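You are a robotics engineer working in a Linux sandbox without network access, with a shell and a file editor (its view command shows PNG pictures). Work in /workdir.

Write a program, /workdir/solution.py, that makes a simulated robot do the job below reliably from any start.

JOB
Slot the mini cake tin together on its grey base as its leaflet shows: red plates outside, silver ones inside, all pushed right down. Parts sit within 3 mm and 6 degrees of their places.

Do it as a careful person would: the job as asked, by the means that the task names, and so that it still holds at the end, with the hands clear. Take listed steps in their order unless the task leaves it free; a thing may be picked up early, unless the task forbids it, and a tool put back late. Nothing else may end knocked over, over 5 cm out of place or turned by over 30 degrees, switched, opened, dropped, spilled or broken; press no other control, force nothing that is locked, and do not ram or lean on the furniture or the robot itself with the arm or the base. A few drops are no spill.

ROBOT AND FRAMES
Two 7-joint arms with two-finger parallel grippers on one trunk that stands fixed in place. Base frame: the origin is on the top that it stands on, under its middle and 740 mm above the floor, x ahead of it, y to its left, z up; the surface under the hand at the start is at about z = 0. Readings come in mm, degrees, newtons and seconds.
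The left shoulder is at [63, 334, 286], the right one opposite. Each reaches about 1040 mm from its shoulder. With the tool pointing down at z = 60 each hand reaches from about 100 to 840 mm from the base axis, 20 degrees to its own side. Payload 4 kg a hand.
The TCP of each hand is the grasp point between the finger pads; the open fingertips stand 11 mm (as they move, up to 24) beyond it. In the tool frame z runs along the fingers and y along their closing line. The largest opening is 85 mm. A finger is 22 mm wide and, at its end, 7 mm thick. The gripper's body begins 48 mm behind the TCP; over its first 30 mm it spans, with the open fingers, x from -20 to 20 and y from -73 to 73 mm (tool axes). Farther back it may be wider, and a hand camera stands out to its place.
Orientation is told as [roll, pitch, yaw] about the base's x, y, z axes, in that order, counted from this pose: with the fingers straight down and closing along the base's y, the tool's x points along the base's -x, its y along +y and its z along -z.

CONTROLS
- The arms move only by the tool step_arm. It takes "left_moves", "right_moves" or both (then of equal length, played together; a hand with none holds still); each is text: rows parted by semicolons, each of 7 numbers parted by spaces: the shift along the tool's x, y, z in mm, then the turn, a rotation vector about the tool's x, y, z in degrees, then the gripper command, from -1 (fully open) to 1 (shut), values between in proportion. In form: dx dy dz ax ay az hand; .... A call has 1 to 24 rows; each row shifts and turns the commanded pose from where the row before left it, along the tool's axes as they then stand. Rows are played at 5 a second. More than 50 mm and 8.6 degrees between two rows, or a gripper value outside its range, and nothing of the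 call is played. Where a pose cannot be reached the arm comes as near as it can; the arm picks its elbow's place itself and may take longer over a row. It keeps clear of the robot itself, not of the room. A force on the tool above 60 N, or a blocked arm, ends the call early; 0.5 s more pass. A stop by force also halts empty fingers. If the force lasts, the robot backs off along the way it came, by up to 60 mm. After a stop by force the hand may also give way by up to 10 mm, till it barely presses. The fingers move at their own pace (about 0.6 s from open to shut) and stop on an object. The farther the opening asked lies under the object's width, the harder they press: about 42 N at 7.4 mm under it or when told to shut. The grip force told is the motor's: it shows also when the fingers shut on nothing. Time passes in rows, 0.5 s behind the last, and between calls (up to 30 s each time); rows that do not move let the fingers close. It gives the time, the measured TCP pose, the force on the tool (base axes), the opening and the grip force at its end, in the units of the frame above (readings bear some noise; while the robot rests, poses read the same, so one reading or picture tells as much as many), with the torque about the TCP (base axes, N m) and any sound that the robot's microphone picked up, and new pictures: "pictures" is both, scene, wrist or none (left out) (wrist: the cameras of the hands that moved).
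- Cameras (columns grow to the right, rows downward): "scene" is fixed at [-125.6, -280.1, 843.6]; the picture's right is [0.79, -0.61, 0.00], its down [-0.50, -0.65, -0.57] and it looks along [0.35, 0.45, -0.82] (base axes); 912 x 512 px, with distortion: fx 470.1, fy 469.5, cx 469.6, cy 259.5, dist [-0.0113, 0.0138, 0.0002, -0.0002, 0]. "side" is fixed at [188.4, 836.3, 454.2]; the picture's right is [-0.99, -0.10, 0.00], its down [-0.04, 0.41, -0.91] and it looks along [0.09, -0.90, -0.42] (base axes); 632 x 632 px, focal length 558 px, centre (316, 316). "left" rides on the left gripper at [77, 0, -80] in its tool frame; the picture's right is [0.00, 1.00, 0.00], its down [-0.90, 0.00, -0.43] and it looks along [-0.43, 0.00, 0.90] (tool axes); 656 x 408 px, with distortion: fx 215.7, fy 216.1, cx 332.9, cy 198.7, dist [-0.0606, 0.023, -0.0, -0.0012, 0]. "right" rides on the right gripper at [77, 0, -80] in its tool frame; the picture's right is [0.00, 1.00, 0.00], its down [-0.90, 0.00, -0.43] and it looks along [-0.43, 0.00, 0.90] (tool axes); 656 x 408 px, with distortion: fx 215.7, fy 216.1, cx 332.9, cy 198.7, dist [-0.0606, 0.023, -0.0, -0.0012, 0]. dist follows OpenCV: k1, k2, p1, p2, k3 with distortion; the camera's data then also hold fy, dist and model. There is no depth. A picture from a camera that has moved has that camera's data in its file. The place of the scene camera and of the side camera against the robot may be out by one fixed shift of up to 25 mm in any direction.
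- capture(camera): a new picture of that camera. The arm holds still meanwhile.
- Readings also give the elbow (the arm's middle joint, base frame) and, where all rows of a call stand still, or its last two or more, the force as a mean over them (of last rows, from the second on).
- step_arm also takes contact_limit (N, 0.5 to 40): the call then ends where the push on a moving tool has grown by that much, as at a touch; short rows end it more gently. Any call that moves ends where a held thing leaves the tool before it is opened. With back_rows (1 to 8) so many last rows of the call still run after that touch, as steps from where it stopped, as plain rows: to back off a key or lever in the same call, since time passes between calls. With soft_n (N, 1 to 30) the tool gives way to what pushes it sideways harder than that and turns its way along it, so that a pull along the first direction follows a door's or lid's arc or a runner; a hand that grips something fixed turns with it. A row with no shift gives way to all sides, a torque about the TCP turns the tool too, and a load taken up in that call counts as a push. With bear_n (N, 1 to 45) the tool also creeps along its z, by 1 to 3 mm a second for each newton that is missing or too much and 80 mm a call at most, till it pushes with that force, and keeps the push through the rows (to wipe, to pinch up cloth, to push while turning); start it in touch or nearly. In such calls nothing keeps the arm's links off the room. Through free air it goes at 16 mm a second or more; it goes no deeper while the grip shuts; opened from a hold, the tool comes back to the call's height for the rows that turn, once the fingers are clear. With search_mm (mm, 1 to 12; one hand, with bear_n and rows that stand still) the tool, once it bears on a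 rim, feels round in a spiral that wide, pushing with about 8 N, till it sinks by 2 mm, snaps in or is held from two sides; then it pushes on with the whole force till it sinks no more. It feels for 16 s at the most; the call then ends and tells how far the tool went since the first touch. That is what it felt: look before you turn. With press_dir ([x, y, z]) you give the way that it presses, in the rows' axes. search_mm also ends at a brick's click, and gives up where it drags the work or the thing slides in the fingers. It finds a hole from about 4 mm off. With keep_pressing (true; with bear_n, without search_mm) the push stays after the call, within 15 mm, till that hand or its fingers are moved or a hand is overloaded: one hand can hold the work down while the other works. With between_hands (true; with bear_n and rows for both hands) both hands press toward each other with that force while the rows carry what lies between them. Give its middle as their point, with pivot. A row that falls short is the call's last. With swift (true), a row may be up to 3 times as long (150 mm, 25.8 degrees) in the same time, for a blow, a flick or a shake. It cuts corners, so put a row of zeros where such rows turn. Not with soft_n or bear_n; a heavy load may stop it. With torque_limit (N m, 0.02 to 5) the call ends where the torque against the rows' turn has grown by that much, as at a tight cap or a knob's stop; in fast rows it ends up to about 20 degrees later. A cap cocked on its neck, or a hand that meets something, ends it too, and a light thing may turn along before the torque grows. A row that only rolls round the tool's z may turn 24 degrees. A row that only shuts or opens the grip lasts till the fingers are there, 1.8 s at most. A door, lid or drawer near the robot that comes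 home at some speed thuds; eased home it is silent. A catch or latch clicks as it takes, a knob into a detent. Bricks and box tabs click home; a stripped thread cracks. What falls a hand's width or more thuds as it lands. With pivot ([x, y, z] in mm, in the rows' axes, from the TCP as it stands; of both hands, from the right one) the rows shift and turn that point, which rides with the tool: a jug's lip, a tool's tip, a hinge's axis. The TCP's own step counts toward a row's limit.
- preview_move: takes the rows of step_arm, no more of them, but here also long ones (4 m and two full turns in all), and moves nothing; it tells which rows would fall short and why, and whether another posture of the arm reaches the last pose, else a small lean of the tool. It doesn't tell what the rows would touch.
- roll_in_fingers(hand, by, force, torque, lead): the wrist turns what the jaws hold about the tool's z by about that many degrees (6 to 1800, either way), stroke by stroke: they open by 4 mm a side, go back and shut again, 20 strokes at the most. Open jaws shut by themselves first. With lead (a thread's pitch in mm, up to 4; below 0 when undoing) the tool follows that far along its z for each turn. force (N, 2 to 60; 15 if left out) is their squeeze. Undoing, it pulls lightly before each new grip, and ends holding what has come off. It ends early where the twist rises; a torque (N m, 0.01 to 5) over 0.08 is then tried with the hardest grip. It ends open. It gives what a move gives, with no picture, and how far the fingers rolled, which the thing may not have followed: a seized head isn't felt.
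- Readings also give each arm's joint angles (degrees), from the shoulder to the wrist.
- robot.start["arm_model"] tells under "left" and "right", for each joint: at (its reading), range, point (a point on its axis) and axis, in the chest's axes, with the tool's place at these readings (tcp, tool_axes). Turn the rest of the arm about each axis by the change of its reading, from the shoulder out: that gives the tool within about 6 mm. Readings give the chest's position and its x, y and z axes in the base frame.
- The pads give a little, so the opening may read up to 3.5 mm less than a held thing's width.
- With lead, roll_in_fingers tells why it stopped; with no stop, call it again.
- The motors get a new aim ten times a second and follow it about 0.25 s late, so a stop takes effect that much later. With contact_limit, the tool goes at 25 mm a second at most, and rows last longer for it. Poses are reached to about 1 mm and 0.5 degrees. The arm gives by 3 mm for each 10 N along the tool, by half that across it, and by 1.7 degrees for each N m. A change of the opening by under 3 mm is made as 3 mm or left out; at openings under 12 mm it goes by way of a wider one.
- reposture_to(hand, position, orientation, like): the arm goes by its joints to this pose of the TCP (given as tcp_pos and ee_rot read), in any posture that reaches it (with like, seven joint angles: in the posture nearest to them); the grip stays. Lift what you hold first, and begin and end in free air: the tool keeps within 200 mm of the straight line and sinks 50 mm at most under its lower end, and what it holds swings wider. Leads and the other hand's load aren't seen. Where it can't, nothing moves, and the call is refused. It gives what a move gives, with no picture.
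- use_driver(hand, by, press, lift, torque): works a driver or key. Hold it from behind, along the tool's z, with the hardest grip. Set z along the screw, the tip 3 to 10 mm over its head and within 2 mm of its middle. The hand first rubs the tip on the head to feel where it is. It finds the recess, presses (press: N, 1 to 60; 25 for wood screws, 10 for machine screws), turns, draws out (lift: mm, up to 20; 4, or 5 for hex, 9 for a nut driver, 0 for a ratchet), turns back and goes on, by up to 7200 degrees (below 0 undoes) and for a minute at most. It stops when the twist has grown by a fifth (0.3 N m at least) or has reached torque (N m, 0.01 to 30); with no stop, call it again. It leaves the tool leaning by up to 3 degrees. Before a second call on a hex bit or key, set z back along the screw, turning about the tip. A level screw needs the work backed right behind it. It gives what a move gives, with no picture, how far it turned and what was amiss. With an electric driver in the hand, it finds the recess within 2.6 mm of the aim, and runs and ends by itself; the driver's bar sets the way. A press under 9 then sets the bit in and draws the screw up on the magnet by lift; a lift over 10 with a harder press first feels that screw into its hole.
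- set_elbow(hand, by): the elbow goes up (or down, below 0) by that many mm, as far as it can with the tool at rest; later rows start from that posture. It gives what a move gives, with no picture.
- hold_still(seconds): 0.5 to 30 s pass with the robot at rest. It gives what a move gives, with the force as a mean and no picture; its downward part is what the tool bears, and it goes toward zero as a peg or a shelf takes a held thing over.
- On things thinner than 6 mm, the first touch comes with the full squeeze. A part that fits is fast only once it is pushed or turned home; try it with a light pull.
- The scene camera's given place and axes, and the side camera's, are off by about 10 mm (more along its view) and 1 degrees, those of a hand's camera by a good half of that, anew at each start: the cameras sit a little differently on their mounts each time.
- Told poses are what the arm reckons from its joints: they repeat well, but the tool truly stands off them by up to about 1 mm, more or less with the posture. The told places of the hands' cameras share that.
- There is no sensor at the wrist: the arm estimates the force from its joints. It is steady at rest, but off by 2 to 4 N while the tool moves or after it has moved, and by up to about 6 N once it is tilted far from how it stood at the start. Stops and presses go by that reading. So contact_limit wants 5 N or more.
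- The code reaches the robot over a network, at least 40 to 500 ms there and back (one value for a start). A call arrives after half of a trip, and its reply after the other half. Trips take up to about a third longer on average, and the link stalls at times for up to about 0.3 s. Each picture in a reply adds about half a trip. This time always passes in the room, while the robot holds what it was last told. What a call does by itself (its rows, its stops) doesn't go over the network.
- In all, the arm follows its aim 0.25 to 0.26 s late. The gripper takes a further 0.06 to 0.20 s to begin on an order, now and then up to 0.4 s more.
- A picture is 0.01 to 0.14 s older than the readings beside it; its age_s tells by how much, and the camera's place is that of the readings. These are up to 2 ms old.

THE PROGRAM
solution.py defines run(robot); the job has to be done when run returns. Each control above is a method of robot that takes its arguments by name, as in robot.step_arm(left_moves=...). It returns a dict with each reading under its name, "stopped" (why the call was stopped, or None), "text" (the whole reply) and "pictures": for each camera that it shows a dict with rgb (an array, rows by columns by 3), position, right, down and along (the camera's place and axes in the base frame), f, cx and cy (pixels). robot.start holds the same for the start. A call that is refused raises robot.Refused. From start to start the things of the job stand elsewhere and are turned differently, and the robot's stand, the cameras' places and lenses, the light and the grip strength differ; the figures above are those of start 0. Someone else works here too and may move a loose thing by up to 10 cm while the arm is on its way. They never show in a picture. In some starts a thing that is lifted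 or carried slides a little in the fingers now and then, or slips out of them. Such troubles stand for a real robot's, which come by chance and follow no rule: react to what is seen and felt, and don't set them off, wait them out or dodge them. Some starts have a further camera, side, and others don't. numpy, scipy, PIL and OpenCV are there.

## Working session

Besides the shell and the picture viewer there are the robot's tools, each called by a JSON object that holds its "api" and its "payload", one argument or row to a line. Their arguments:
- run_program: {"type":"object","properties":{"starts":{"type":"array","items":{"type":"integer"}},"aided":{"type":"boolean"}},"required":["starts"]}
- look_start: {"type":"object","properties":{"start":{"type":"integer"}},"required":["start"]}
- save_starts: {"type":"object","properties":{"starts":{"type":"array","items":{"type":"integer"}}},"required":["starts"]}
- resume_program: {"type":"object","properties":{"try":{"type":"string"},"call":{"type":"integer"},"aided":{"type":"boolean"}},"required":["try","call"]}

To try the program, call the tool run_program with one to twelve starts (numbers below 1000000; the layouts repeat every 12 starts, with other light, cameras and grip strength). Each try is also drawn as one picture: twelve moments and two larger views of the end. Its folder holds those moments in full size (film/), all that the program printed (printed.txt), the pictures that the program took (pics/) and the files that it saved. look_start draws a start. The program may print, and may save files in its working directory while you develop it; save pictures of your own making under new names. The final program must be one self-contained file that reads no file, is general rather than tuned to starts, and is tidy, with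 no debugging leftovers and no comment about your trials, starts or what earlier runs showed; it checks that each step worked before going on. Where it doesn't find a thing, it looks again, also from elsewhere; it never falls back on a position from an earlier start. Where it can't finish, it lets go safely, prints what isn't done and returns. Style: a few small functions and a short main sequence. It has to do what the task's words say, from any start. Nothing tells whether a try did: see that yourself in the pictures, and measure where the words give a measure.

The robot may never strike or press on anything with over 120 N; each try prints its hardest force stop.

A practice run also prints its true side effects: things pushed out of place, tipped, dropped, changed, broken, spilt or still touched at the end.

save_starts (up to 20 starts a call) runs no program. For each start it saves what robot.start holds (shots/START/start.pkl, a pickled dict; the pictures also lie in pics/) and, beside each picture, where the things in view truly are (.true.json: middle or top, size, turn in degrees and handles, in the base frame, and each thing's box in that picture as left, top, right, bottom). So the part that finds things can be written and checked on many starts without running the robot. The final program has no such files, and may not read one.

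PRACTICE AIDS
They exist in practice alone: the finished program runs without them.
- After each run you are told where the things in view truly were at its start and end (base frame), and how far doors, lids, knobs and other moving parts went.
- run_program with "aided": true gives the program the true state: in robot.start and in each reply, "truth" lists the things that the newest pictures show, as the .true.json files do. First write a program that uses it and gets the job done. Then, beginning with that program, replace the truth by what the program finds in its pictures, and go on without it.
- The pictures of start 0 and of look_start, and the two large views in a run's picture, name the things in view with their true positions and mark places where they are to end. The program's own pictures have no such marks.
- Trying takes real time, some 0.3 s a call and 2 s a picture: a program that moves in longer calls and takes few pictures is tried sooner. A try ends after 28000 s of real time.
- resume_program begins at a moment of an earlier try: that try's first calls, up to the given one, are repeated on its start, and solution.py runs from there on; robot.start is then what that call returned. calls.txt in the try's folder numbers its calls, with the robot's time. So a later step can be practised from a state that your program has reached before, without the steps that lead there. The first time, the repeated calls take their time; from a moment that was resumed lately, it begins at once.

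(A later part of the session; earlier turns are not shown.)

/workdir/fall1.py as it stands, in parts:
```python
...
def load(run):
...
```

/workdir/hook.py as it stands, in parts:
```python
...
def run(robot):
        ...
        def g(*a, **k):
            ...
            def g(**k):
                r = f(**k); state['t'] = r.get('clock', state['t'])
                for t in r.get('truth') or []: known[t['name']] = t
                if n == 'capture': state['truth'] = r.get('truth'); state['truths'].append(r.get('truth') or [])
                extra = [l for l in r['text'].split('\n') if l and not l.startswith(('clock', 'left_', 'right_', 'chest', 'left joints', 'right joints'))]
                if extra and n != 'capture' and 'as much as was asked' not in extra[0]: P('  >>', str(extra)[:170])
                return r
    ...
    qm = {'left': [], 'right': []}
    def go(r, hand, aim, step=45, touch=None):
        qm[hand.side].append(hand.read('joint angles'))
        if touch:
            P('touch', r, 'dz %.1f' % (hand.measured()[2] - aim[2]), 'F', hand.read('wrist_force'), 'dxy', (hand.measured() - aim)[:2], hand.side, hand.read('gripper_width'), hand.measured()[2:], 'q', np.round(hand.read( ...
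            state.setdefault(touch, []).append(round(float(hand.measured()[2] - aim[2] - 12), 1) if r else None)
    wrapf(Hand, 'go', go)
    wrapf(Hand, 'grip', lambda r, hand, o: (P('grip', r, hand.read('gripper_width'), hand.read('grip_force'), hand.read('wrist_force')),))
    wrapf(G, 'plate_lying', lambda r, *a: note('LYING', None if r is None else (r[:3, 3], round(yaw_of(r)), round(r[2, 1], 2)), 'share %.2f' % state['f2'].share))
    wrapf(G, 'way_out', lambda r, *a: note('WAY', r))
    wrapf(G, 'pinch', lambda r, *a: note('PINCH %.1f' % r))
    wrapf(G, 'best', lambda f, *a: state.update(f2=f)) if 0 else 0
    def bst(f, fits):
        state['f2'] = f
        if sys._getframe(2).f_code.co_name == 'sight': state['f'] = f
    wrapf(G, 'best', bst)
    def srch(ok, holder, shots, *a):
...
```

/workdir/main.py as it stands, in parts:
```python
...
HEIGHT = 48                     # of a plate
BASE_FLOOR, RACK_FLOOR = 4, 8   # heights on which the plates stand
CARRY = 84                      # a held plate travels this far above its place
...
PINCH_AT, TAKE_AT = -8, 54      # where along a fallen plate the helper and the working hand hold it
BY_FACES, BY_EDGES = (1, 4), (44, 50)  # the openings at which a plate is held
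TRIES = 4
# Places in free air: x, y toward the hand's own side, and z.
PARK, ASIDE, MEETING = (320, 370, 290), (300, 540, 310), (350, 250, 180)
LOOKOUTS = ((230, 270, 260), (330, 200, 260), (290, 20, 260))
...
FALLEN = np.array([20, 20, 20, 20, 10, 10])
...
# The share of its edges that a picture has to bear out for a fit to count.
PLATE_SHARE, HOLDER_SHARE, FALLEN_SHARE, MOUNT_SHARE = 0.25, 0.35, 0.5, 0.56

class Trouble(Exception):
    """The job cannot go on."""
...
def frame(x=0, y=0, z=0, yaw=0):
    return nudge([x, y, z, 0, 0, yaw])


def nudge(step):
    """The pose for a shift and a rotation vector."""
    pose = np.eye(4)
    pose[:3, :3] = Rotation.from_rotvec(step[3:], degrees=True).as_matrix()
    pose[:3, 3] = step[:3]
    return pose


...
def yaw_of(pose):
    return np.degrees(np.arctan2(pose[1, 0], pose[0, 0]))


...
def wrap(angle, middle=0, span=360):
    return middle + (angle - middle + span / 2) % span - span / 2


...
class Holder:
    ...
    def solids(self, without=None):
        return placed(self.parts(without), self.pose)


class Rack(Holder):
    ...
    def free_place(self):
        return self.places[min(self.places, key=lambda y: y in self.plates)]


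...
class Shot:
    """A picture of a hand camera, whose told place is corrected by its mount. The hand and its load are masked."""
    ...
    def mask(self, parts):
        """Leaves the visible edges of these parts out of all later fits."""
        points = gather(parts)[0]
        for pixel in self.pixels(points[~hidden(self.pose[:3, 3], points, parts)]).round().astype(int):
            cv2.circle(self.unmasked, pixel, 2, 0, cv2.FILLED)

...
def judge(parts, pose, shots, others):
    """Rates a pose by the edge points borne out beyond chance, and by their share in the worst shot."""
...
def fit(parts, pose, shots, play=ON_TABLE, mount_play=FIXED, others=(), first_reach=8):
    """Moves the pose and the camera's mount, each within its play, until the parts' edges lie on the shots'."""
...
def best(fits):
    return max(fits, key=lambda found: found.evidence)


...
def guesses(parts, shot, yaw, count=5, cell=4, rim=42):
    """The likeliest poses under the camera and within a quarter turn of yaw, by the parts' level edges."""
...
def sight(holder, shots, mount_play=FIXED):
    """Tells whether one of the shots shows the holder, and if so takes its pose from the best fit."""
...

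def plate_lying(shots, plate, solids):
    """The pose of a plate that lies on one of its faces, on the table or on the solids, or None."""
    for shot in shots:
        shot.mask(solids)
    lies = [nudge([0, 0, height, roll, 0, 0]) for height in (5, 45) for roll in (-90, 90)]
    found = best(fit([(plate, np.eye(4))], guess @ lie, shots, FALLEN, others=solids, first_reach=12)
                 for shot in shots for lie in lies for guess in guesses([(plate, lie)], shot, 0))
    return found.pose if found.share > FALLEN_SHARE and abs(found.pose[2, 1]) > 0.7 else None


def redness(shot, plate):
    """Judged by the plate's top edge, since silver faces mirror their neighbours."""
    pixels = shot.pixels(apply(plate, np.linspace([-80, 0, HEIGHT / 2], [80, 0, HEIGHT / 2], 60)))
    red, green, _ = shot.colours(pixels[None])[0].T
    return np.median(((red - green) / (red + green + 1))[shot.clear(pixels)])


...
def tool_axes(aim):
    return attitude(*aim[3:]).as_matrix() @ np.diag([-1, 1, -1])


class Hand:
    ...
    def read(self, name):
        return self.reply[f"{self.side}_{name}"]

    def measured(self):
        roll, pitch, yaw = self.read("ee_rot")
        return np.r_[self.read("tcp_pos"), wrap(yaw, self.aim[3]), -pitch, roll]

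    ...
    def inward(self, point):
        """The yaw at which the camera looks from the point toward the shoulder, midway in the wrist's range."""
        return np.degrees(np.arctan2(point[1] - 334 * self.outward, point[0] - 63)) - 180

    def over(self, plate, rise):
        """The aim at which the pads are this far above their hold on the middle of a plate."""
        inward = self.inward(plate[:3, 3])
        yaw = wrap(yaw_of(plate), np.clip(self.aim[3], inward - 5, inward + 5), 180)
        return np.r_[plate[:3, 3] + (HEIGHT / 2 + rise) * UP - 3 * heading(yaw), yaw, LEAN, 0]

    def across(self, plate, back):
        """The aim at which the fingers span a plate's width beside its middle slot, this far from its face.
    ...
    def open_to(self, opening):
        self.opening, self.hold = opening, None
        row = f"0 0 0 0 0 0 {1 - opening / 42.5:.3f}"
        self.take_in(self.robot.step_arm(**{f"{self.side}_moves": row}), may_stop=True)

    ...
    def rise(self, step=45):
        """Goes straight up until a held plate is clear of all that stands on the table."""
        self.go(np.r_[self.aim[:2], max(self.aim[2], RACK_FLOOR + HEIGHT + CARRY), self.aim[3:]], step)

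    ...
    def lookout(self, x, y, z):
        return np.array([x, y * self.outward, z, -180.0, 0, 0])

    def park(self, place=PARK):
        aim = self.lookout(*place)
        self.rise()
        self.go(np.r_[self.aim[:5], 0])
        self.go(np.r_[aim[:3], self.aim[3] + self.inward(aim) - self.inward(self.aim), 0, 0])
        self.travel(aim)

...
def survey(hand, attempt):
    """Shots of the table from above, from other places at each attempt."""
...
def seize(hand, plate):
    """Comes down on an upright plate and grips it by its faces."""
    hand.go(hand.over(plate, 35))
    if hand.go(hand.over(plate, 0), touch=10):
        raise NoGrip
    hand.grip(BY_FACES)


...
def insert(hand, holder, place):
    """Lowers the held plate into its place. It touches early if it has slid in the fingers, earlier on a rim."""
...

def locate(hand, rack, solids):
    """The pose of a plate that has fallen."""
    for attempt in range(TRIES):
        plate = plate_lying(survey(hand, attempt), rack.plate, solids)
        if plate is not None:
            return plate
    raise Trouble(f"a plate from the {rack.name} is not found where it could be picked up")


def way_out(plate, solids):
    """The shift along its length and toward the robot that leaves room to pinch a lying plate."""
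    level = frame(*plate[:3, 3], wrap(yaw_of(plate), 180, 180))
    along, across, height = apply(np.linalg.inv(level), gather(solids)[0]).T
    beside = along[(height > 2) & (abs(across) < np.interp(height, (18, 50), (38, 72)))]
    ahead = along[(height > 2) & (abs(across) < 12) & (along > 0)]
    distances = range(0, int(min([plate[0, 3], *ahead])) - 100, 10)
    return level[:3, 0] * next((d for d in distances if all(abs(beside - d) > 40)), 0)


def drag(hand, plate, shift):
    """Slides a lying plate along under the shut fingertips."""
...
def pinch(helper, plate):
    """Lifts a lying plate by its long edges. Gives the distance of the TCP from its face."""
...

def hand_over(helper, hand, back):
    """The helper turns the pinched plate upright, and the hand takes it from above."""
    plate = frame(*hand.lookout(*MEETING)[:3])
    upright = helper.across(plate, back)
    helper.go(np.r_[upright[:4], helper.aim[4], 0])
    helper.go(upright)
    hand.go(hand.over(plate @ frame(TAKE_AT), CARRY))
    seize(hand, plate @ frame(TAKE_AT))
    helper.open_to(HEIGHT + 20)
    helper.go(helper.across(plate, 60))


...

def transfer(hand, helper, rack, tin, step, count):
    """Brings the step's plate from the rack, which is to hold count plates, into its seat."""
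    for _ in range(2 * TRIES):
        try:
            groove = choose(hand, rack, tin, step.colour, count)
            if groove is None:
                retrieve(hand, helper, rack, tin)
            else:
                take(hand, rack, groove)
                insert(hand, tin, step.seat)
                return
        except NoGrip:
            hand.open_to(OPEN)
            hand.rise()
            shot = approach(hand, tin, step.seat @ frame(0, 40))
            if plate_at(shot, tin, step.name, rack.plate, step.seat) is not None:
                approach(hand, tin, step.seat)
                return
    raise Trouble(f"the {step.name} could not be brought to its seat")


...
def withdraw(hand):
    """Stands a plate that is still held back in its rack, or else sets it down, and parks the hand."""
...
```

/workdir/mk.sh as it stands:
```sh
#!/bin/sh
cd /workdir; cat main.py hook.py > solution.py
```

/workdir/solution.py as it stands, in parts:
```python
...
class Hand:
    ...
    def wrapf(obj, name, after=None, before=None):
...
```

{"api": "resume_program", "payload": {
  "try": "016_start31",
  "call": 212,
  "aided": true
}}

```text
start 31: the program ran to its end; ended at 1160 s after 238 calls; force stops 0; side effects: none; picture: runs/039_start31/film.png
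truly, at the start (base frame, mm): cake tin base middle [276.0, 76.0, 13.0], turned 27.0 degrees; long tin side middle [278.0, 376.0, 32.0], turned -2.0 degrees; long tin divider middle [279.0, 410.0, 32.0], turned -2.0 degrees; long tin divider middle [275.0, 308.0, 32.0], turned -2.0 degrees; long tin side middle [277.0, 342.0, 32.0], turned -2.0 degrees; short tin side middle [276.0, -179.0, 32.0], turned 15.0 degrees; short tin divider middle [293.0, -245.0, 32.0], turned 15.0 degrees; short tin divider middle [267.0, -147.0, 32.0], turned 15.0 degrees; short tin divider middle [284.0, -212.0, 32.0], turned 15.0 degrees; short tin side middle [258.0, -114.0, 32.0], turned 15.0 degrees; mini cake tin leaflet middle [590.0, 86.0, 133.0], turned -91.0 degrees; long plate rack middle [277.0, 359.0, 12.0], turned -2.0 degrees; short plate rack middle [276.0, -179.0, 12.0], turned 15.0 degrees; pusher middle [320.0, -345.0, 42.0], turned -90.0 degrees; pusher middle [321.0, -416.0, 42.0], turned -90.0 degrees; pusher block middle [320.0, -380.0, 16.0], turned -90.0 degrees
truly, at the end (base frame, mm): cake tin base middle [245.0, 58.0, 13.0], turned 33.0 degrees; long tin side middle [365.0, -404.0, 116.0], turned -163.0 degrees; long tin divider middle [358.0, -357.0, 91.0], turned -156.0 degrees; long tin divider middle [353.0, -333.0, 48.0], turned -162.0 degrees; long tin side middle [349.0, -308.0, 16.0], turned -158.0 degrees; short tin side middle [260.0, -374.0, 80.0], turned -79.0 degrees; short tin divider middle [350.0, -332.0, 83.0], turned -77.0 degrees; short tin divider middle [305.0, -352.0, 83.0], turned -78.0 degrees; short tin divider middle [398.0, -316.0, 78.0], turned -79.0 degrees; short tin side middle [345.0, -250.0, 41.0], turned -177.0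 degrees; pusher middle [333.0, -368.0, 41.0], turned -92.0 degrees; pusher middle [326.0, -437.0, 42.0], turned -96.0 degrees; pusher block middle [329.0, -402.0, 16.0], turned -96.0 degrees; push pop tube middle [230.0, -420.0, 33.0], turned -90.0 degrees; long plate rack middle [277.0, 357.0, 12.0], turned -2.0 degrees; push pop tube middle [199.0, -341.0, 33.0], turned -96.0 degrees
Stopped dev limit
527s LYING (array([245.2, -63.7,  13.7]), 30, np.float64(-0.83)) share 0.61
527s WAY [-95.2 -55.1   0. ]
566s LYING (array([206.1, -90.6,  -0.7]), 24, np.float64(-1.0)) share 0.61
609s MISSED left [211.9 -86.7  46.4]
634s RELOOK rack of short plates share 0.75 gap 6.2
651s LYING (array([206.1, -90.8,  -0.6]), 24, np.float64(-1.0)) share 0.59
651s WAY [-63.7 -28.9   0. ]
687s LYING (array([251.6,  71.4,  52. ]), 25, np.float64(-1.0)) share 0.53
736s PINCH 8.4
783s RELOOK rack of short plates share 0.56 gap 62.9
801s LYING None share 0.46
823s LYING (array([ 148.8, -128.1,   -0.5]), 19, np.float64(-1.0)) share 0.52
823s WAY [-0. -0.  0.]
873s MISSED left [ 154.6 -124.5   28.1]
912s LYING None share 0.48
933s LYING None share 0.40
956s LYING (array([ 154.7, -155.2,   -0.6]), 17, np.float64(-1.0)) share 0.53
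956s WAY [-9.6 -2.9  0. ]
989s LYING None share 0.43
1011s LYING None share 0.35
1034s LYING None share 0.42
1060s LYING (array([ 146.1, -157.1,   -1.2]), 17, np.float64(-1.0)) share 0.51
1104s PINCH 25.3
1111s SLIPPED at left [ 341.4 -226.   178.5 -160.1]
t=1160 fakes=0 pics=56 ins=None press=None grasp=[1.3]
```

{"api": "resume_program", "payload": {
  "try": "016_start30",
  "call": 182,
  "aided": true
}}

```text
start 30: the program ran to its end; ended at 619 s after 92 calls; force stops 0; side effects: none; picture: runs/040_start30/film.png
truly, at the start (base frame, mm): cake tin base middle [302.0, 70.0, 13.0], turned -173.0 degrees; long tin side middle [347.0, 329.0, 32.0], turned -13.0 degrees; long tin divider middle [354.0, 362.0, 32.0], turned -13.0 degrees; long tin divider middle [331.0, 263.0, 32.0], turned -13.0 degrees; long tin side middle [339.0, 296.0, 32.0], turned -13.0 degrees; short tin side middle [381.0, -188.0, 32.0], turned -39.0 degrees; short tin divider middle [339.0, -241.0, 32.0], turned -39.0 degrees; short tin divider middle [403.0, -161.0, 32.0], turned -39.0 degrees; short tin divider middle [360.0, -214.0, 32.0], turned -39.0 degrees; short tin side middle [424.0, -135.0, 32.0], turned -39.0 degrees; short plate rack middle [381.0, -188.0, 12.0], turned -39.0 degrees; long plate rack middle [343.0, 313.0, 12.0], turned -13.0 degrees; mini cake tin leaflet middle [610.0, 97.0, 133.0], turned -89.0 degrees; pusher middle [320.0, -345.0, 42.0], turned -90.0 degrees; pusher middle [321.0, -416.0, 42.0], turned -90.0 degrees; pusher block middle [320.0, -380.0, 16.0], turned -90.0 degrees
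truly, at the end (base frame, mm): cake tin base middle [302.0, 70.0, 13.0], turned -173.0 degrees; long tin side middle [293.0, 144.0, 28.0], turned 7.0 degrees; long tin divider middle [299.0, 95.0, 28.0], turned 7.0 degrees; long tin divider middle [306.0, 45.0, 28.0], turned 7.0 degrees; long tin side middle [312.0, -4.0, 28.0], turned 7.0 degrees; short tin side middle [381.0, -187.0, 32.0], turned -38.0 degrees; short tin divider middle [302.0, 70.0, 28.0], turned 97.0 degrees; short tin divider middle [253.0, 64.0, 28.0], turned 97.0 degrees; short tin divider middle [352.0, 76.0, 28.0], turned 97.0 degrees; short tin side middle [353.0, -306.0, 1.0], turned 146.0 degrees; pusher middle [304.0, -404.0, 42.0], turned -61.0 degrees; pusher middle [267.0, -341.0, 42.0], turned 17.0 degrees; pusher block middle [286.0, -374.0, 16.0], turned -61.0 degrees; push pop tube middle [230.0, -420.0, 33.0], turned -90.0 degrees; push pop tube middle [213.0, -339.0, 33.0], turned -94.0 degrees; long plate rack middle [343.0, 312.0, 12.0], turned -13.0 degrees
Stopped it found no way there; nothing moved
412s LYING (array([416.6, -47.5,   0.6]), 6, np.float64(-1.0)) share 0.78
412s WAY [-268.5  -28.5    0. ]
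454s LYING (array([148.8, -73.5,   0.8]), 6, np.float64(-1.0)) share 0.68
499s PINCH 23.0
507s SLIPPED at left [ 341.  -227.3  178.5 -160.3]
547s LYING (array([ 365.1, -316.6,   11.3]), -34, np.float64(-0.91)) share 0.66
547s WAY [-141.4   94.4    0. ]
582s LYING (array([ 351.9, -307.7,    0.4]), -34, np.float64(-1.0)) share 0.79
t=619 fakes=0 pics=18 ins=None press=None grasp=[]
```

```bash
cd /workdir
grep "grip\|search" runs/039_start31/log.txt | cut -c1-130 | sed -n '1,16p'; python - <<'E'
import pickle, cv2, numpy as np
P = pickle.load(open('runs/039_start31/ex.pkl','rb'))
print([(i, round(p['t']), p['tag']) for i, p in enumerate(P) if p['tag'] in ('survey','locate')][:14])
idx = [i for i, p in enumerate(P) if 660 < p['t'] < 690][-3:]
print(idx, [t for t in P[idx[0]]['truth'] if t['centre'][2] < 20])
ims = [P[i]['rgb'][:, :, ::-1] for i in idx]
ims.append(ims[0]*0)
cv2.imwrite('tmp.png', np.vstack([np.hstack(ims[:2]), np.hstack(ims[2:])]))
E
```

```text
 511.6 search 0 1 rack of short plates share 0.75 ev 319 gap 1.3 [ 276.1 -183.6] 14.7 [-0.3 -1.6 -0.3]
 514.1 search 1 1 rack of short plates share 0.74 ev 309 gap 0.1 [ 276.1 -183.7] 14.7 [-0.3 -1.6 -0.3]
 516.8 search 2 1 rack of short plates share 0.76 ev 330 gap 0.3 [ 276.  -183.5] 14.7 [-0.4 -1.4 -0.3]
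 633.7 search 9 1 rack of short plates share 0.75 ev 320 gap 6.2 [ 277.4 -186.6] 16.1 [ 0.2 -0.7  0.1]
 636.1 search 10 1 rack of short plates share 0.73 ev 310 gap 0.4 [ 277.2 -186.9] 16.1 [-0.  -0.9  0.1]
 638.6 search 11 1 rack of short plates share 0.75 ev 316 gap 0.4 [ 276.9 -186.9] 16.0 [-0.3 -0.8  0. ]
 641.3 search 12 1 rack of short plates share 0.76 ev 334 gap 0.4 [ 277.  -187.2] 16.0 [-0.3 -1.2  0. ]
 731.9 grip None 49.5 29.0 [2.6, -1.0, -0.4]
 782.7 search 19 1 rack of short plates share 0.56 ev 212 gap 62.9 [ 287.5 -226.1] 26.9 [-1.  -0.7 -0.1]
 785.8 search 20 1 rack of short plates share 0.57 ev 218 gap 0.6 [ 287.4 -225.6] 27.0 [-0.8 -0.2 -0. ]
 788.5 search 21 1 rack of short plates share 0.59 ev 226 gap 0.4 [ 287.6 -225.9] 27.0 [-0.8 -0.6 -0. ]
 791.2 search 22 1 rack of short plates share 0.57 ev 222 gap 0.2 [ 287.6 -225.8] 27.0 [-0.7 -0.5 -0. ]
 897.6 search 29 1 rack of short plates share 0.57 ev 216 gap 0.3 [ 287.5 -226. ] 27.0 [-0.9 -0.7 -0. ]
 900.2 search 30 1 rack of short plates share 0.56 ev 208 gap 0.4 [ 287.8 -226.1] 27.0 [-0.7 -0.9 -0. ]
 902.8 search 31 1 rack of short plates share 0.59 ev 234 gap 0.6 [ 287.3 -226. ] 27.0 [-1.1 -0.5  0. ]
1099.5 grip None 48.0 28.8 [2.4, 1.1, 10.7]
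[(3, 521, 'locate'), (4, 524, 'locate'), (5, 527, 'locate'), (6, 560, 'locate'), (7, 562, 'locate'), (8, 566, 'locate'), (13, 645, 'locate'), (14, 648, 'locate'), (15, 651, 'locate'), (16, 681, 'locate'), (17, 684, 'locate'), (18, 687, 'locate'), (23, 795, 'locate'), (24, 798, 'locate')]
[16, 17, 18] [{'name': 'cake tin base', 'centre': [275.0, 81.0, 13.0], 'size': [252.0, 186.0, 26.0], 'yaw': 25.0, 'tilt': 0, 'foot_top_z': [0.0, 26.0]}, {'name': 'short tin side', 'centre': [145.0, -119.0, 1.0], 'size': [174.0, 2.0, 48.0], 'yaw': 25.0, 'tilt': 90, 'foot_top_z': [0.0, 2.0]}, {'name': 'short plate rack', 'centre': [277.0, -186.0, 12.0], 'size': [120.0, 168.0, 24.0], 'yaw': 16.0, 'tilt': 0, 'foot_top_z': [0.0, 24.0]}, {'name': 'pusher block', 'centre': [320.0, -380.0, 16.0], 'size': [110.0, 50.0, 32.0], 'yaw': -90.0, 'tilt': 0, 'foot_top_z': [0.0, 32.0]}]
```

View /workdir/tmp.png

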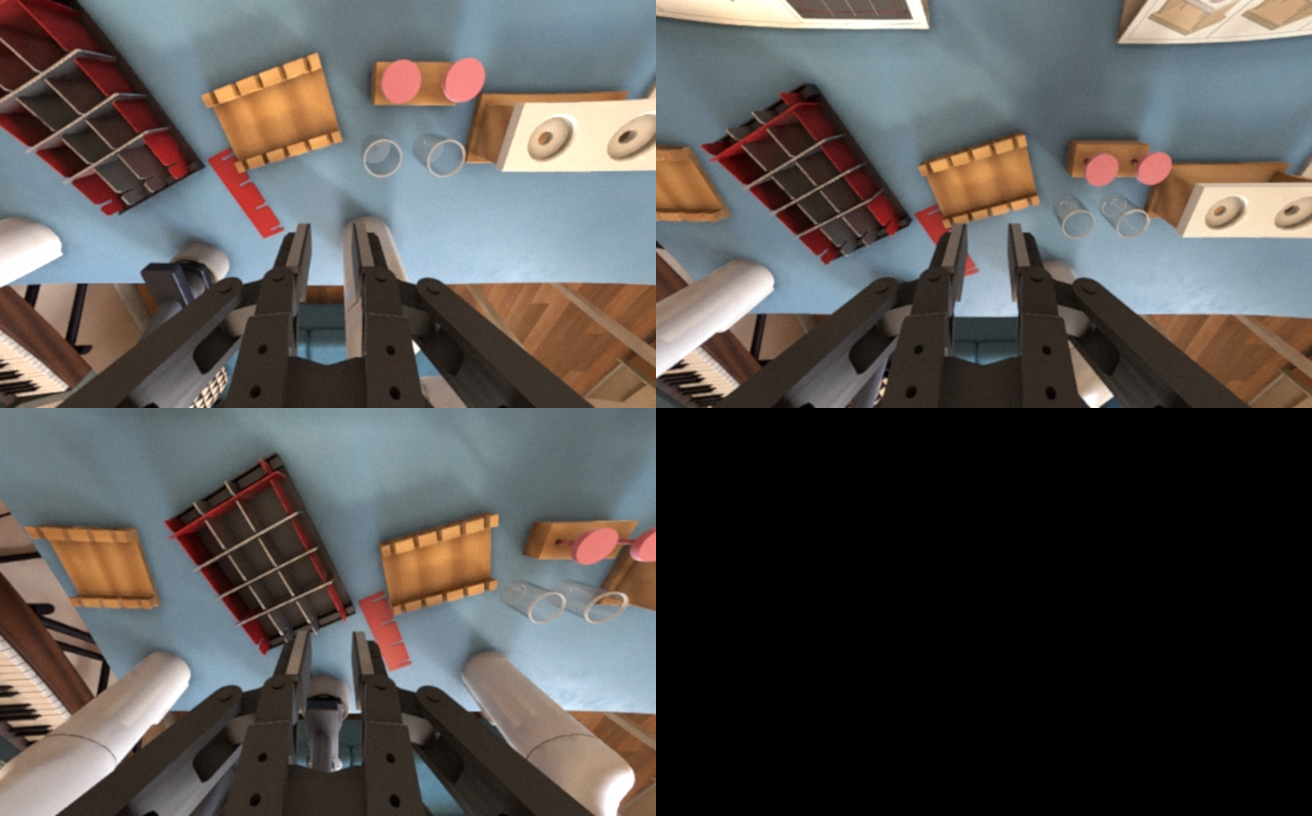

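```bash
cd /workdir; grep -h "grip None\|grip True" runs/03[0-8]*/log.txt runs/02[78]*/log.txt| awk '$4>10{printf "%s ", $4}'; echo
python - <<'E'
s = open('main.py').read()
def swap(a, b):
    global s
    assert s.count(a) == 1, (s.count(a), a)
    s = s.replace(a, b)
def block(start, end, new):
    global s
    i, j = s.index(start), s.index(end)
    s = s[:i] + new + s[j:]
swap("(44, 50)", "(47, 49)")
swap("(350, 250, 180)", "(330, 140, 180)")
block("def plate_lying(", "def redness(", '''def plate_lying(shots, plate, solids):
    """The pose of a plate that lies on one of its faces, on the table or on the solids, or None."""
    for shot in shots:
        shot.mask(solids)
    parts, lies = [(plate, np.eye(4))], [nudge([0, 0, height, roll, 0, 0]) for height in (5, 45) for roll in (-90, 90)]
    pose = best(fit(parts, guess @ lie, shots, FALLEN, others=solids, first_reach=12)
                for shot in shots for lie in lies for guess in guesses([(plate, lie)], shot, 0)).pose
    share = np.median([judge(parts, pose, [shot], solids).share for shot in shots])
    return pose if share > FALLEN_SHARE and abs(pose[2, 1]) > 0.7 else None


''')
block("def locate(", "def way_out(", '''def locate(hand, rack, tin):
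    """The pose of a plate that has fallen."""
    for attempt in range(TRIES):
        shots = survey(hand, attempt)
        if sight(tin, shots):
            plate = plate_lying(shots, rack.plate, rack.solids() + tin.solids())
            if plate is not None:
                return plate
    raise Trouble(f"a plate from the {rack.name} is not found where it could be picked up")


''')
block("def hand_over(", "def transfer(", '''def lay_down(helper, tin, back):
    """Lays the pinched plate on the tin, where the fingers can reach deeper round it. Gives its pose."""
    rest = tin.pose @ (frame(0, 0, BASE_FLOOR + HEIGHT + 1, 90) if len(tin.plates) > 1 else frame(0, 50, 23))
    yaw = wrap(yaw_of(rest), helper.inward(rest[:3, 3]) + 180, 180)
    plate = frame(*rest[:3, 3], yaw) @ nudge([0, 0, 0, 90 * helper.outward, 0, 0])
    helper.go(helper.across(plate, back + 50))
    helper.go(helper.across(plate, back + 1), step=5, touch=8)
    helper.open_to(HEIGHT + 10)
    helper.rise()
    return plate


def hand_over(helper, hand, back):
    """The helper turns the pinched plate upright, and the hand takes it from above."""
    plate = frame(*hand.lookout(*MEETING)[:3], 25 * hand.outward)
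    upright = helper.across(plate, back)
    helper.go(np.r_[upright[:4], helper.aim[4], 0])
    helper.go(upright)
    hand.go(hand.over(plate @ frame(TAKE_AT), CARRY))
    seize(hand, plate @ frame(TAKE_AT))
    helper.open_to(HEIGHT + 20)
    helper.go(helper.across(plate, 60))


def retrieve(hand, helper, rack, tin):
    """Looks for a fallen plate. Drags it out if it lies in a tight spot, else tries to stand it back in its rack."""
    plate = locate(hand, rack, tin)
    shift = way_out(plate, rack.solids() + tin.solids())
    if shift.any():
        drag(hand, plate, shift)
        return
    hand.park(ASIDE)
    with suppress(NoGrip):
        plate = lay_down(helper, tin, pinch(helper, plate))
        hand_over(helper, hand, pinch(helper, plate))
    hand.park(ASIDE)
    withdraw(helper)
    if hand.hold:
        insert(hand, rack, rack.free_place() @ frame(TAKE_AT))
        hand.rise()


''')
open('main.py', 'w').write(s)
s = open('hook.py').read()
s = s.replace("'share %.2f' % state['f2'].share))", "np.array([judge([(a[1], np.eye(4))], state['f2'].pose, [x], a[2]).share * 100 for x in a[0]]).round()))")
open('hook.py', 'w').write(s)
E
cat > fall4.py <<'E'
from fall1 import *
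import main
_b=main.best
last={}
def b(f): f=list(f); last['f']=_b(f); last['all']=f; return last['f']
main.best=b
def one(tag, shots, rack, tin, c):
    ok = sight(tin, shots); solids = rack.solids()+tin.solids()
    p=plate_lying(shots,rack.plate,solids); f=last['f']
    sh=lambda g: [judge([(rack.plate,np.eye(4))],g.pose,[s],solids).share for s in shots]
    far=sorted([g for g in last['all'] if np.linalg.norm(g.pose[:3,3]-c)>50 and abs(g.pose[2,1])>.7], key=lambda g:-g.evidence)[:12]
    print(tag,ok,p is not None,'ev %.0f'%f.evidence,np.round(sh(f),2),np.round(f.pose[:3,3]-c,1),'false max median %.2f ev %.0f'%(max(np.median(sh(g)) for g in far),far[0].evidence),flush=True)
for st in map(int,sys.argv[1:]):
    d,shots,rack,tin=load(f'016_start{st}')
    one(st, shots[:3], rack, tin, np.array(d['truth']['centre']))
    if st == 31:
        P = pickle.load(open('runs/039_start31/ex.pkl','rb')); rack.pose = frame(277,-187,0,16)
        one('31b', [Shot(p,p['mount'],p['w'],False) for p in P[16:19]], rack, tin, np.array([145,-119,1]))
E
(python fall4.py 31 24 25 26 27 28 > o1.txt &  python fall4.py 29 30 32 33 34 35 > o2.txt; wait); cat o1.txt o2.txt
```

```text
48.0 48.1 47.9 47.9 48.0 48.0 48.0 48.0 
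31 True True ev 266 [0.74 0.66 0.63] [-0.9  0.2 -0.6] false max median 0.28 ev 43
31b True True ev 130 [0.66 0.4  0.6 ] [-1.4 -0.4 -1.5] false max median 0.32 ev 61
24 True False ev 179 [0.39 0.53 0.29] [  5.2 223.4 -33.6] false max median 0.43 ev 179
25 True True ev 338 [0.84 0.85 0.87] [-0.1 -0.9  0.9] false max median 0.56 ev 181
26 True True ev 430 [0.81 0.76 0.79] [1.  1.5 0.5] false max median 0.59 ev 286
27 True False ev 92 [0.19 0.55 0.38] [ -9.5  -3.8 -10.9] false max median 0.30 ev 65
28 True True ev 505 [0.87 0.84 0.85] [-0.2  0.9 -0. ] false max median 0.64 ev 349
29 True False ev 117 [0.31 0.38 0.46] [ -32.5 -292.9  -13.4] false max median 0.45 ev 117
30 True True ev 323 [0.77 0.85 0.81] [-0.3 -2.3 -0.5] false max median 0.55 ev 207
32 True True ev 394 [0.85 0.85 0.88] [-1.3 -0.1  1.3] false max median 0.56 ev 246
33 True True ev 399 [0.84 0.81 0.81] [ 1.9 -0.6 -0.5] false max median 0.58 ev 274
34 True True ev 332 [0.8  0.73 0.67] [ 0.2 -0.3  1. ] false max median 0.50 ev 234
35 True True ev 433 [0.89 0.81 0.87] [-1.3  0.6 -0.1] false max median 0.68 ev 279
```

```bash
cd /workdir; sed -i 's/= 0.25, 0.35, 0.5, 0.56/= 0.25, 0.35, 0.55, 0.56/' main.py; ./mk.sh; cat resumeD.py >> solution.py; python -c "import solution"
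```

```text
(no output)
```

{"api": "resume_program", "payload": {
  "try": "016_start31",
  "call": 212,
  "aided": true
}}

```text
start 31: the program ran to its end; ended at 856 s after 144 calls; force stops 0; side effects: none; picture: runs/041_start31/film.png
truly, at the start (base frame, mm): cake tin base middle [276.0, 76.0, 13.0], turned 27.0 degrees; long tin side middle [278.0, 376.0, 32.0], turned -2.0 degrees; long tin divider middle [279.0, 410.0, 32.0], turned -2.0 degrees; long tin divider middle [275.0, 308.0, 32.0], turned -2.0 degrees; long tin side middle [277.0, 342.0, 32.0], turned -2.0 degrees; short tin side middle [276.0, -179.0, 32.0], turned 15.0 degrees; short tin divider middle [293.0, -245.0, 32.0], turned 15.0 degrees; short tin divider middle [267.0, -147.0, 32.0], turned 15.0 degrees; short tin divider middle [284.0, -212.0, 32.0], turned 15.0 degrees; short tin side middle [258.0, -114.0, 32.0], turned 15.0 degrees; mini cake tin leaflet middle [590.0, 86.0, 133.0], turned -91.0 degrees; long plate rack middle [277.0, 359.0, 12.0], turned -2.0 degrees; short plate rack middle [276.0, -179.0, 12.0], turned 15.0 degrees; pusher middle [320.0, -345.0, 42.0], turned -90.0 degrees; pusher middle [321.0, -416.0, 42.0], turned -90.0 degrees; pusher block middle [320.0, -380.0, 16.0], turned -90.0 degrees
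truly, at the end (base frame, mm): cake tin base middle [276.0, 76.0, 13.0], turned 27.0 degrees; long tin side middle [242.0, 144.0, 28.0], turned 27.0 degrees; long tin divider middle [265.0, 99.0, 28.0], turned 27.0 degrees; long tin divider middle [288.0, 54.0, 28.0], turned 27.0 degrees; long tin side middle [310.0, 10.0, 28.0], turned 27.0 degrees; short tin side middle [365.0, 122.0, 28.0], turned 117.0 degrees; short tin divider middle [276.0, 76.0, 28.0], turned 117.0 degrees; short tin divider middle [321.0, 99.0, 28.0], turned 117.0 degrees; short tin divider middle [231.0, 54.0, 28.0], turned 117.0 degrees; short tin side middle [187.0, 31.0, 28.0], turned -63.0 degrees; pusher middle [320.0, -345.0, 42.0], turned -90.0 degrees; pusher middle [321.0, -416.0, 42.0], turned -90.0 degrees; pusher block middle [320.0, -380.0, 16.0], turned -90.0 degrees; push pop tube middle [230.0, -335.0, 33.0], turned -90.0 degrees; push pop tube middle [230.0, -420.0, 33.0], turned -90.0 degrees; long plate rack middle [277.0, 357.0, 12.0], turned -2.0 degrees
RECOVERED
527s LYING (array([245.2, -63.6,  13.5]), 30, np.float64(-0.83)) [75. 63. 63.]
527s WAY [-95.2 -55.1   0. ]
565s RELOOK rack of short plates share 0.75 gap 6.7
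583s LYING (array([201.8, -92.2,  -1. ]), 25, np.float64(-1.0)) [66. 60. 70.]
583s WAY [-54.5 -25.    0. ]
630s LYING (array([ 148.5, -117.2,   -0.5]), 25, np.float64(-1.0)) [63. 44. 65.]
630s WAY [-9.1 -4.2  0. ]
677s LYING (array([ 140.3, -121.3,   -0. ]), 24, np.float64(-1.0)) [65. 40. 56.]
677s WAY [-0. -0.  0.]
728s PINCH 24.2
755s PINCH 9.1
t=856 fakes=0 pics=29 ins=[0.5 3.3] press=[0.6] grasp=[]
```

{"api": "resume_program", "payload": {
  "try": "016_start30",
  "call": 182,
  "aided": true
}}

```text
start 30: the program ran to its end; ended at 621 s after 105 calls; force stops 0; side effects: none; picture: runs/042_start30/film.png
truly, at the start (base frame, mm): cake tin base middle [302.0, 70.0, 13.0], turned -173.0 degrees; long tin side middle [347.0, 329.0, 32.0], turned -13.0 degrees; long tin divider middle [354.0, 362.0, 32.0], turned -13.0 degrees; long tin divider middle [331.0, 263.0, 32.0], turned -13.0 degrees; long tin side middle [339.0, 296.0, 32.0], turned -13.0 degrees; short tin side middle [381.0, -188.0, 32.0], turned -39.0 degrees; short tin divider middle [339.0, -241.0, 32.0], turned -39.0 degrees; short tin divider middle [403.0, -161.0, 32.0], turned -39.0 degrees; short tin divider middle [360.0, -214.0, 32.0], turned -39.0 degrees; short tin side middle [424.0, -135.0, 32.0], turned -39.0 degrees; short plate rack middle [381.0, -188.0, 12.0], turned -39.0 degrees; long plate rack middle [343.0, 313.0, 12.0], turned -13.0 degrees; mini cake tin leaflet middle [610.0, 97.0, 133.0], turned -89.0 degrees; pusher middle [320.0, -345.0, 42.0], turned -90.0 degrees; pusher middle [321.0, -416.0, 42.0], turned -90.0 degrees; pusher block middle [320.0, -380.0, 16.0], turned -90.0 degrees
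truly, at the end (base frame, mm): cake tin base middle [302.0, 70.0, 13.0], turned -173.0 degrees; long tin side middle [293.0, 144.0, 28.0], turned 7.0 degrees; long tin divider middle [299.0, 95.0, 28.0], turned 7.0 degrees; long tin divider middle [305.0, 45.0, 28.0], turned 7.0 degrees; long tin side middle [312.0, -5.0, 28.0], turned 7.0 degrees; short tin side middle [378.0, -191.0, 32.0], turned -39.0 degrees; short tin divider middle [302.0, 70.0, 28.0], turned 97.0 degrees; short tin divider middle [253.0, 64.0, 28.0], turned 97.0 degrees; short tin divider middle [352.0, 76.0, 28.0], turned 97.0 degrees; short tin side middle [401.0, 82.0, 28.0], turned -83.0 degrees; pusher middle [320.0, -345.0, 42.0], turned -90.0 degrees; pusher middle [321.0, -416.0, 42.0], turned -90.0 degrees; pusher block middle [320.0, -380.0, 16.0], turned -90.0 degrees; push pop tube middle [230.0, -335.0, 33.0], turned -90.0 degrees; push pop tube middle [230.0, -420.0, 33.0], turned -90.0 degrees; long plate rack middle [343.0, 312.0, 12.0], turned -13.0 degrees
RECOVERED
412s LYING (array([416.6, -47.7,   0.7]), 6, np.float64(-1.0)) [78. 84. 82.]
412s WAY [-268.5  -28.5    0. ]
462s LYING (array([151.6, -74.3,   0.2]), 6, np.float64(-1.0)) [79. 69. 73.]
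462s WAY [-0. -0.  0.]
509s PINCH 23.5
530s PINCH 8.4
t=621 fakes=0 pics=16 ins=[-2.0 3.3] press=[0.8] grasp=[]
```

```bash
cd /workdir; sed -i 's/for _ in range(2 \* TRIES):/for _ in range(3 * TRIES):/' main.py; cp main.py main_v3c.py
cat > testE.py <<'E'

def TEST(G, wrapf, P, state):
    """Drops one plate in mid carry, and lets the program go on."""
    rng = np.random.default_rng(state['seed'])
    n = {'plate': 0, 'at': int(rng.integers(1, 10)), 'done': False}
    def new(hand, helper, rack, tin, step, *a): n.update(plate=n['plate'] + 1)
    wrapf(G, 'transfer', before=new)
    def before(hand, holder, place):
        if hand.hold and n['plate'] == n['at'] and not n['done']:
            n['done'] = True
            aim = hand.over(holder.pose @ place, CARRY); way = aim - hand.aim
            count = int(np.ceil(max(np.linalg.norm(way[:3]) / 45, np.linalg.norm(way[3:]) / 8, 1)))
            path = np.linspace(hand.aim, aim, count + 1); k = int(rng.integers(0, count - 1))
            rows = [[*tool_axes(a).T @ (b - a)[:3], *Rotation.from_matrix(tool_axes(a).T @ tool_axes(b)).as_rotvec(degrees=True), 1 if i < k else 0.75] for i, (a, b) in enumerate(zip(path, path[1:]))][:k + 3]
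            hand.reply = hand.robot.step_arm(**{hand.side + '_moves': ';'.join(' '.join(f'{v:.3f}' for v in r) for r in rows)})
            hand.aim, hand.hold = hand.measured(), None
            print('DROP plate', n['at'], 'row', k, 'of', count)
            raise NoGrip
    wrapf(G, 'approach', before=before)
E
./mk.sh; cat testE.py >> solution.py; python -c "import solution"
```

```text
(no output)
```

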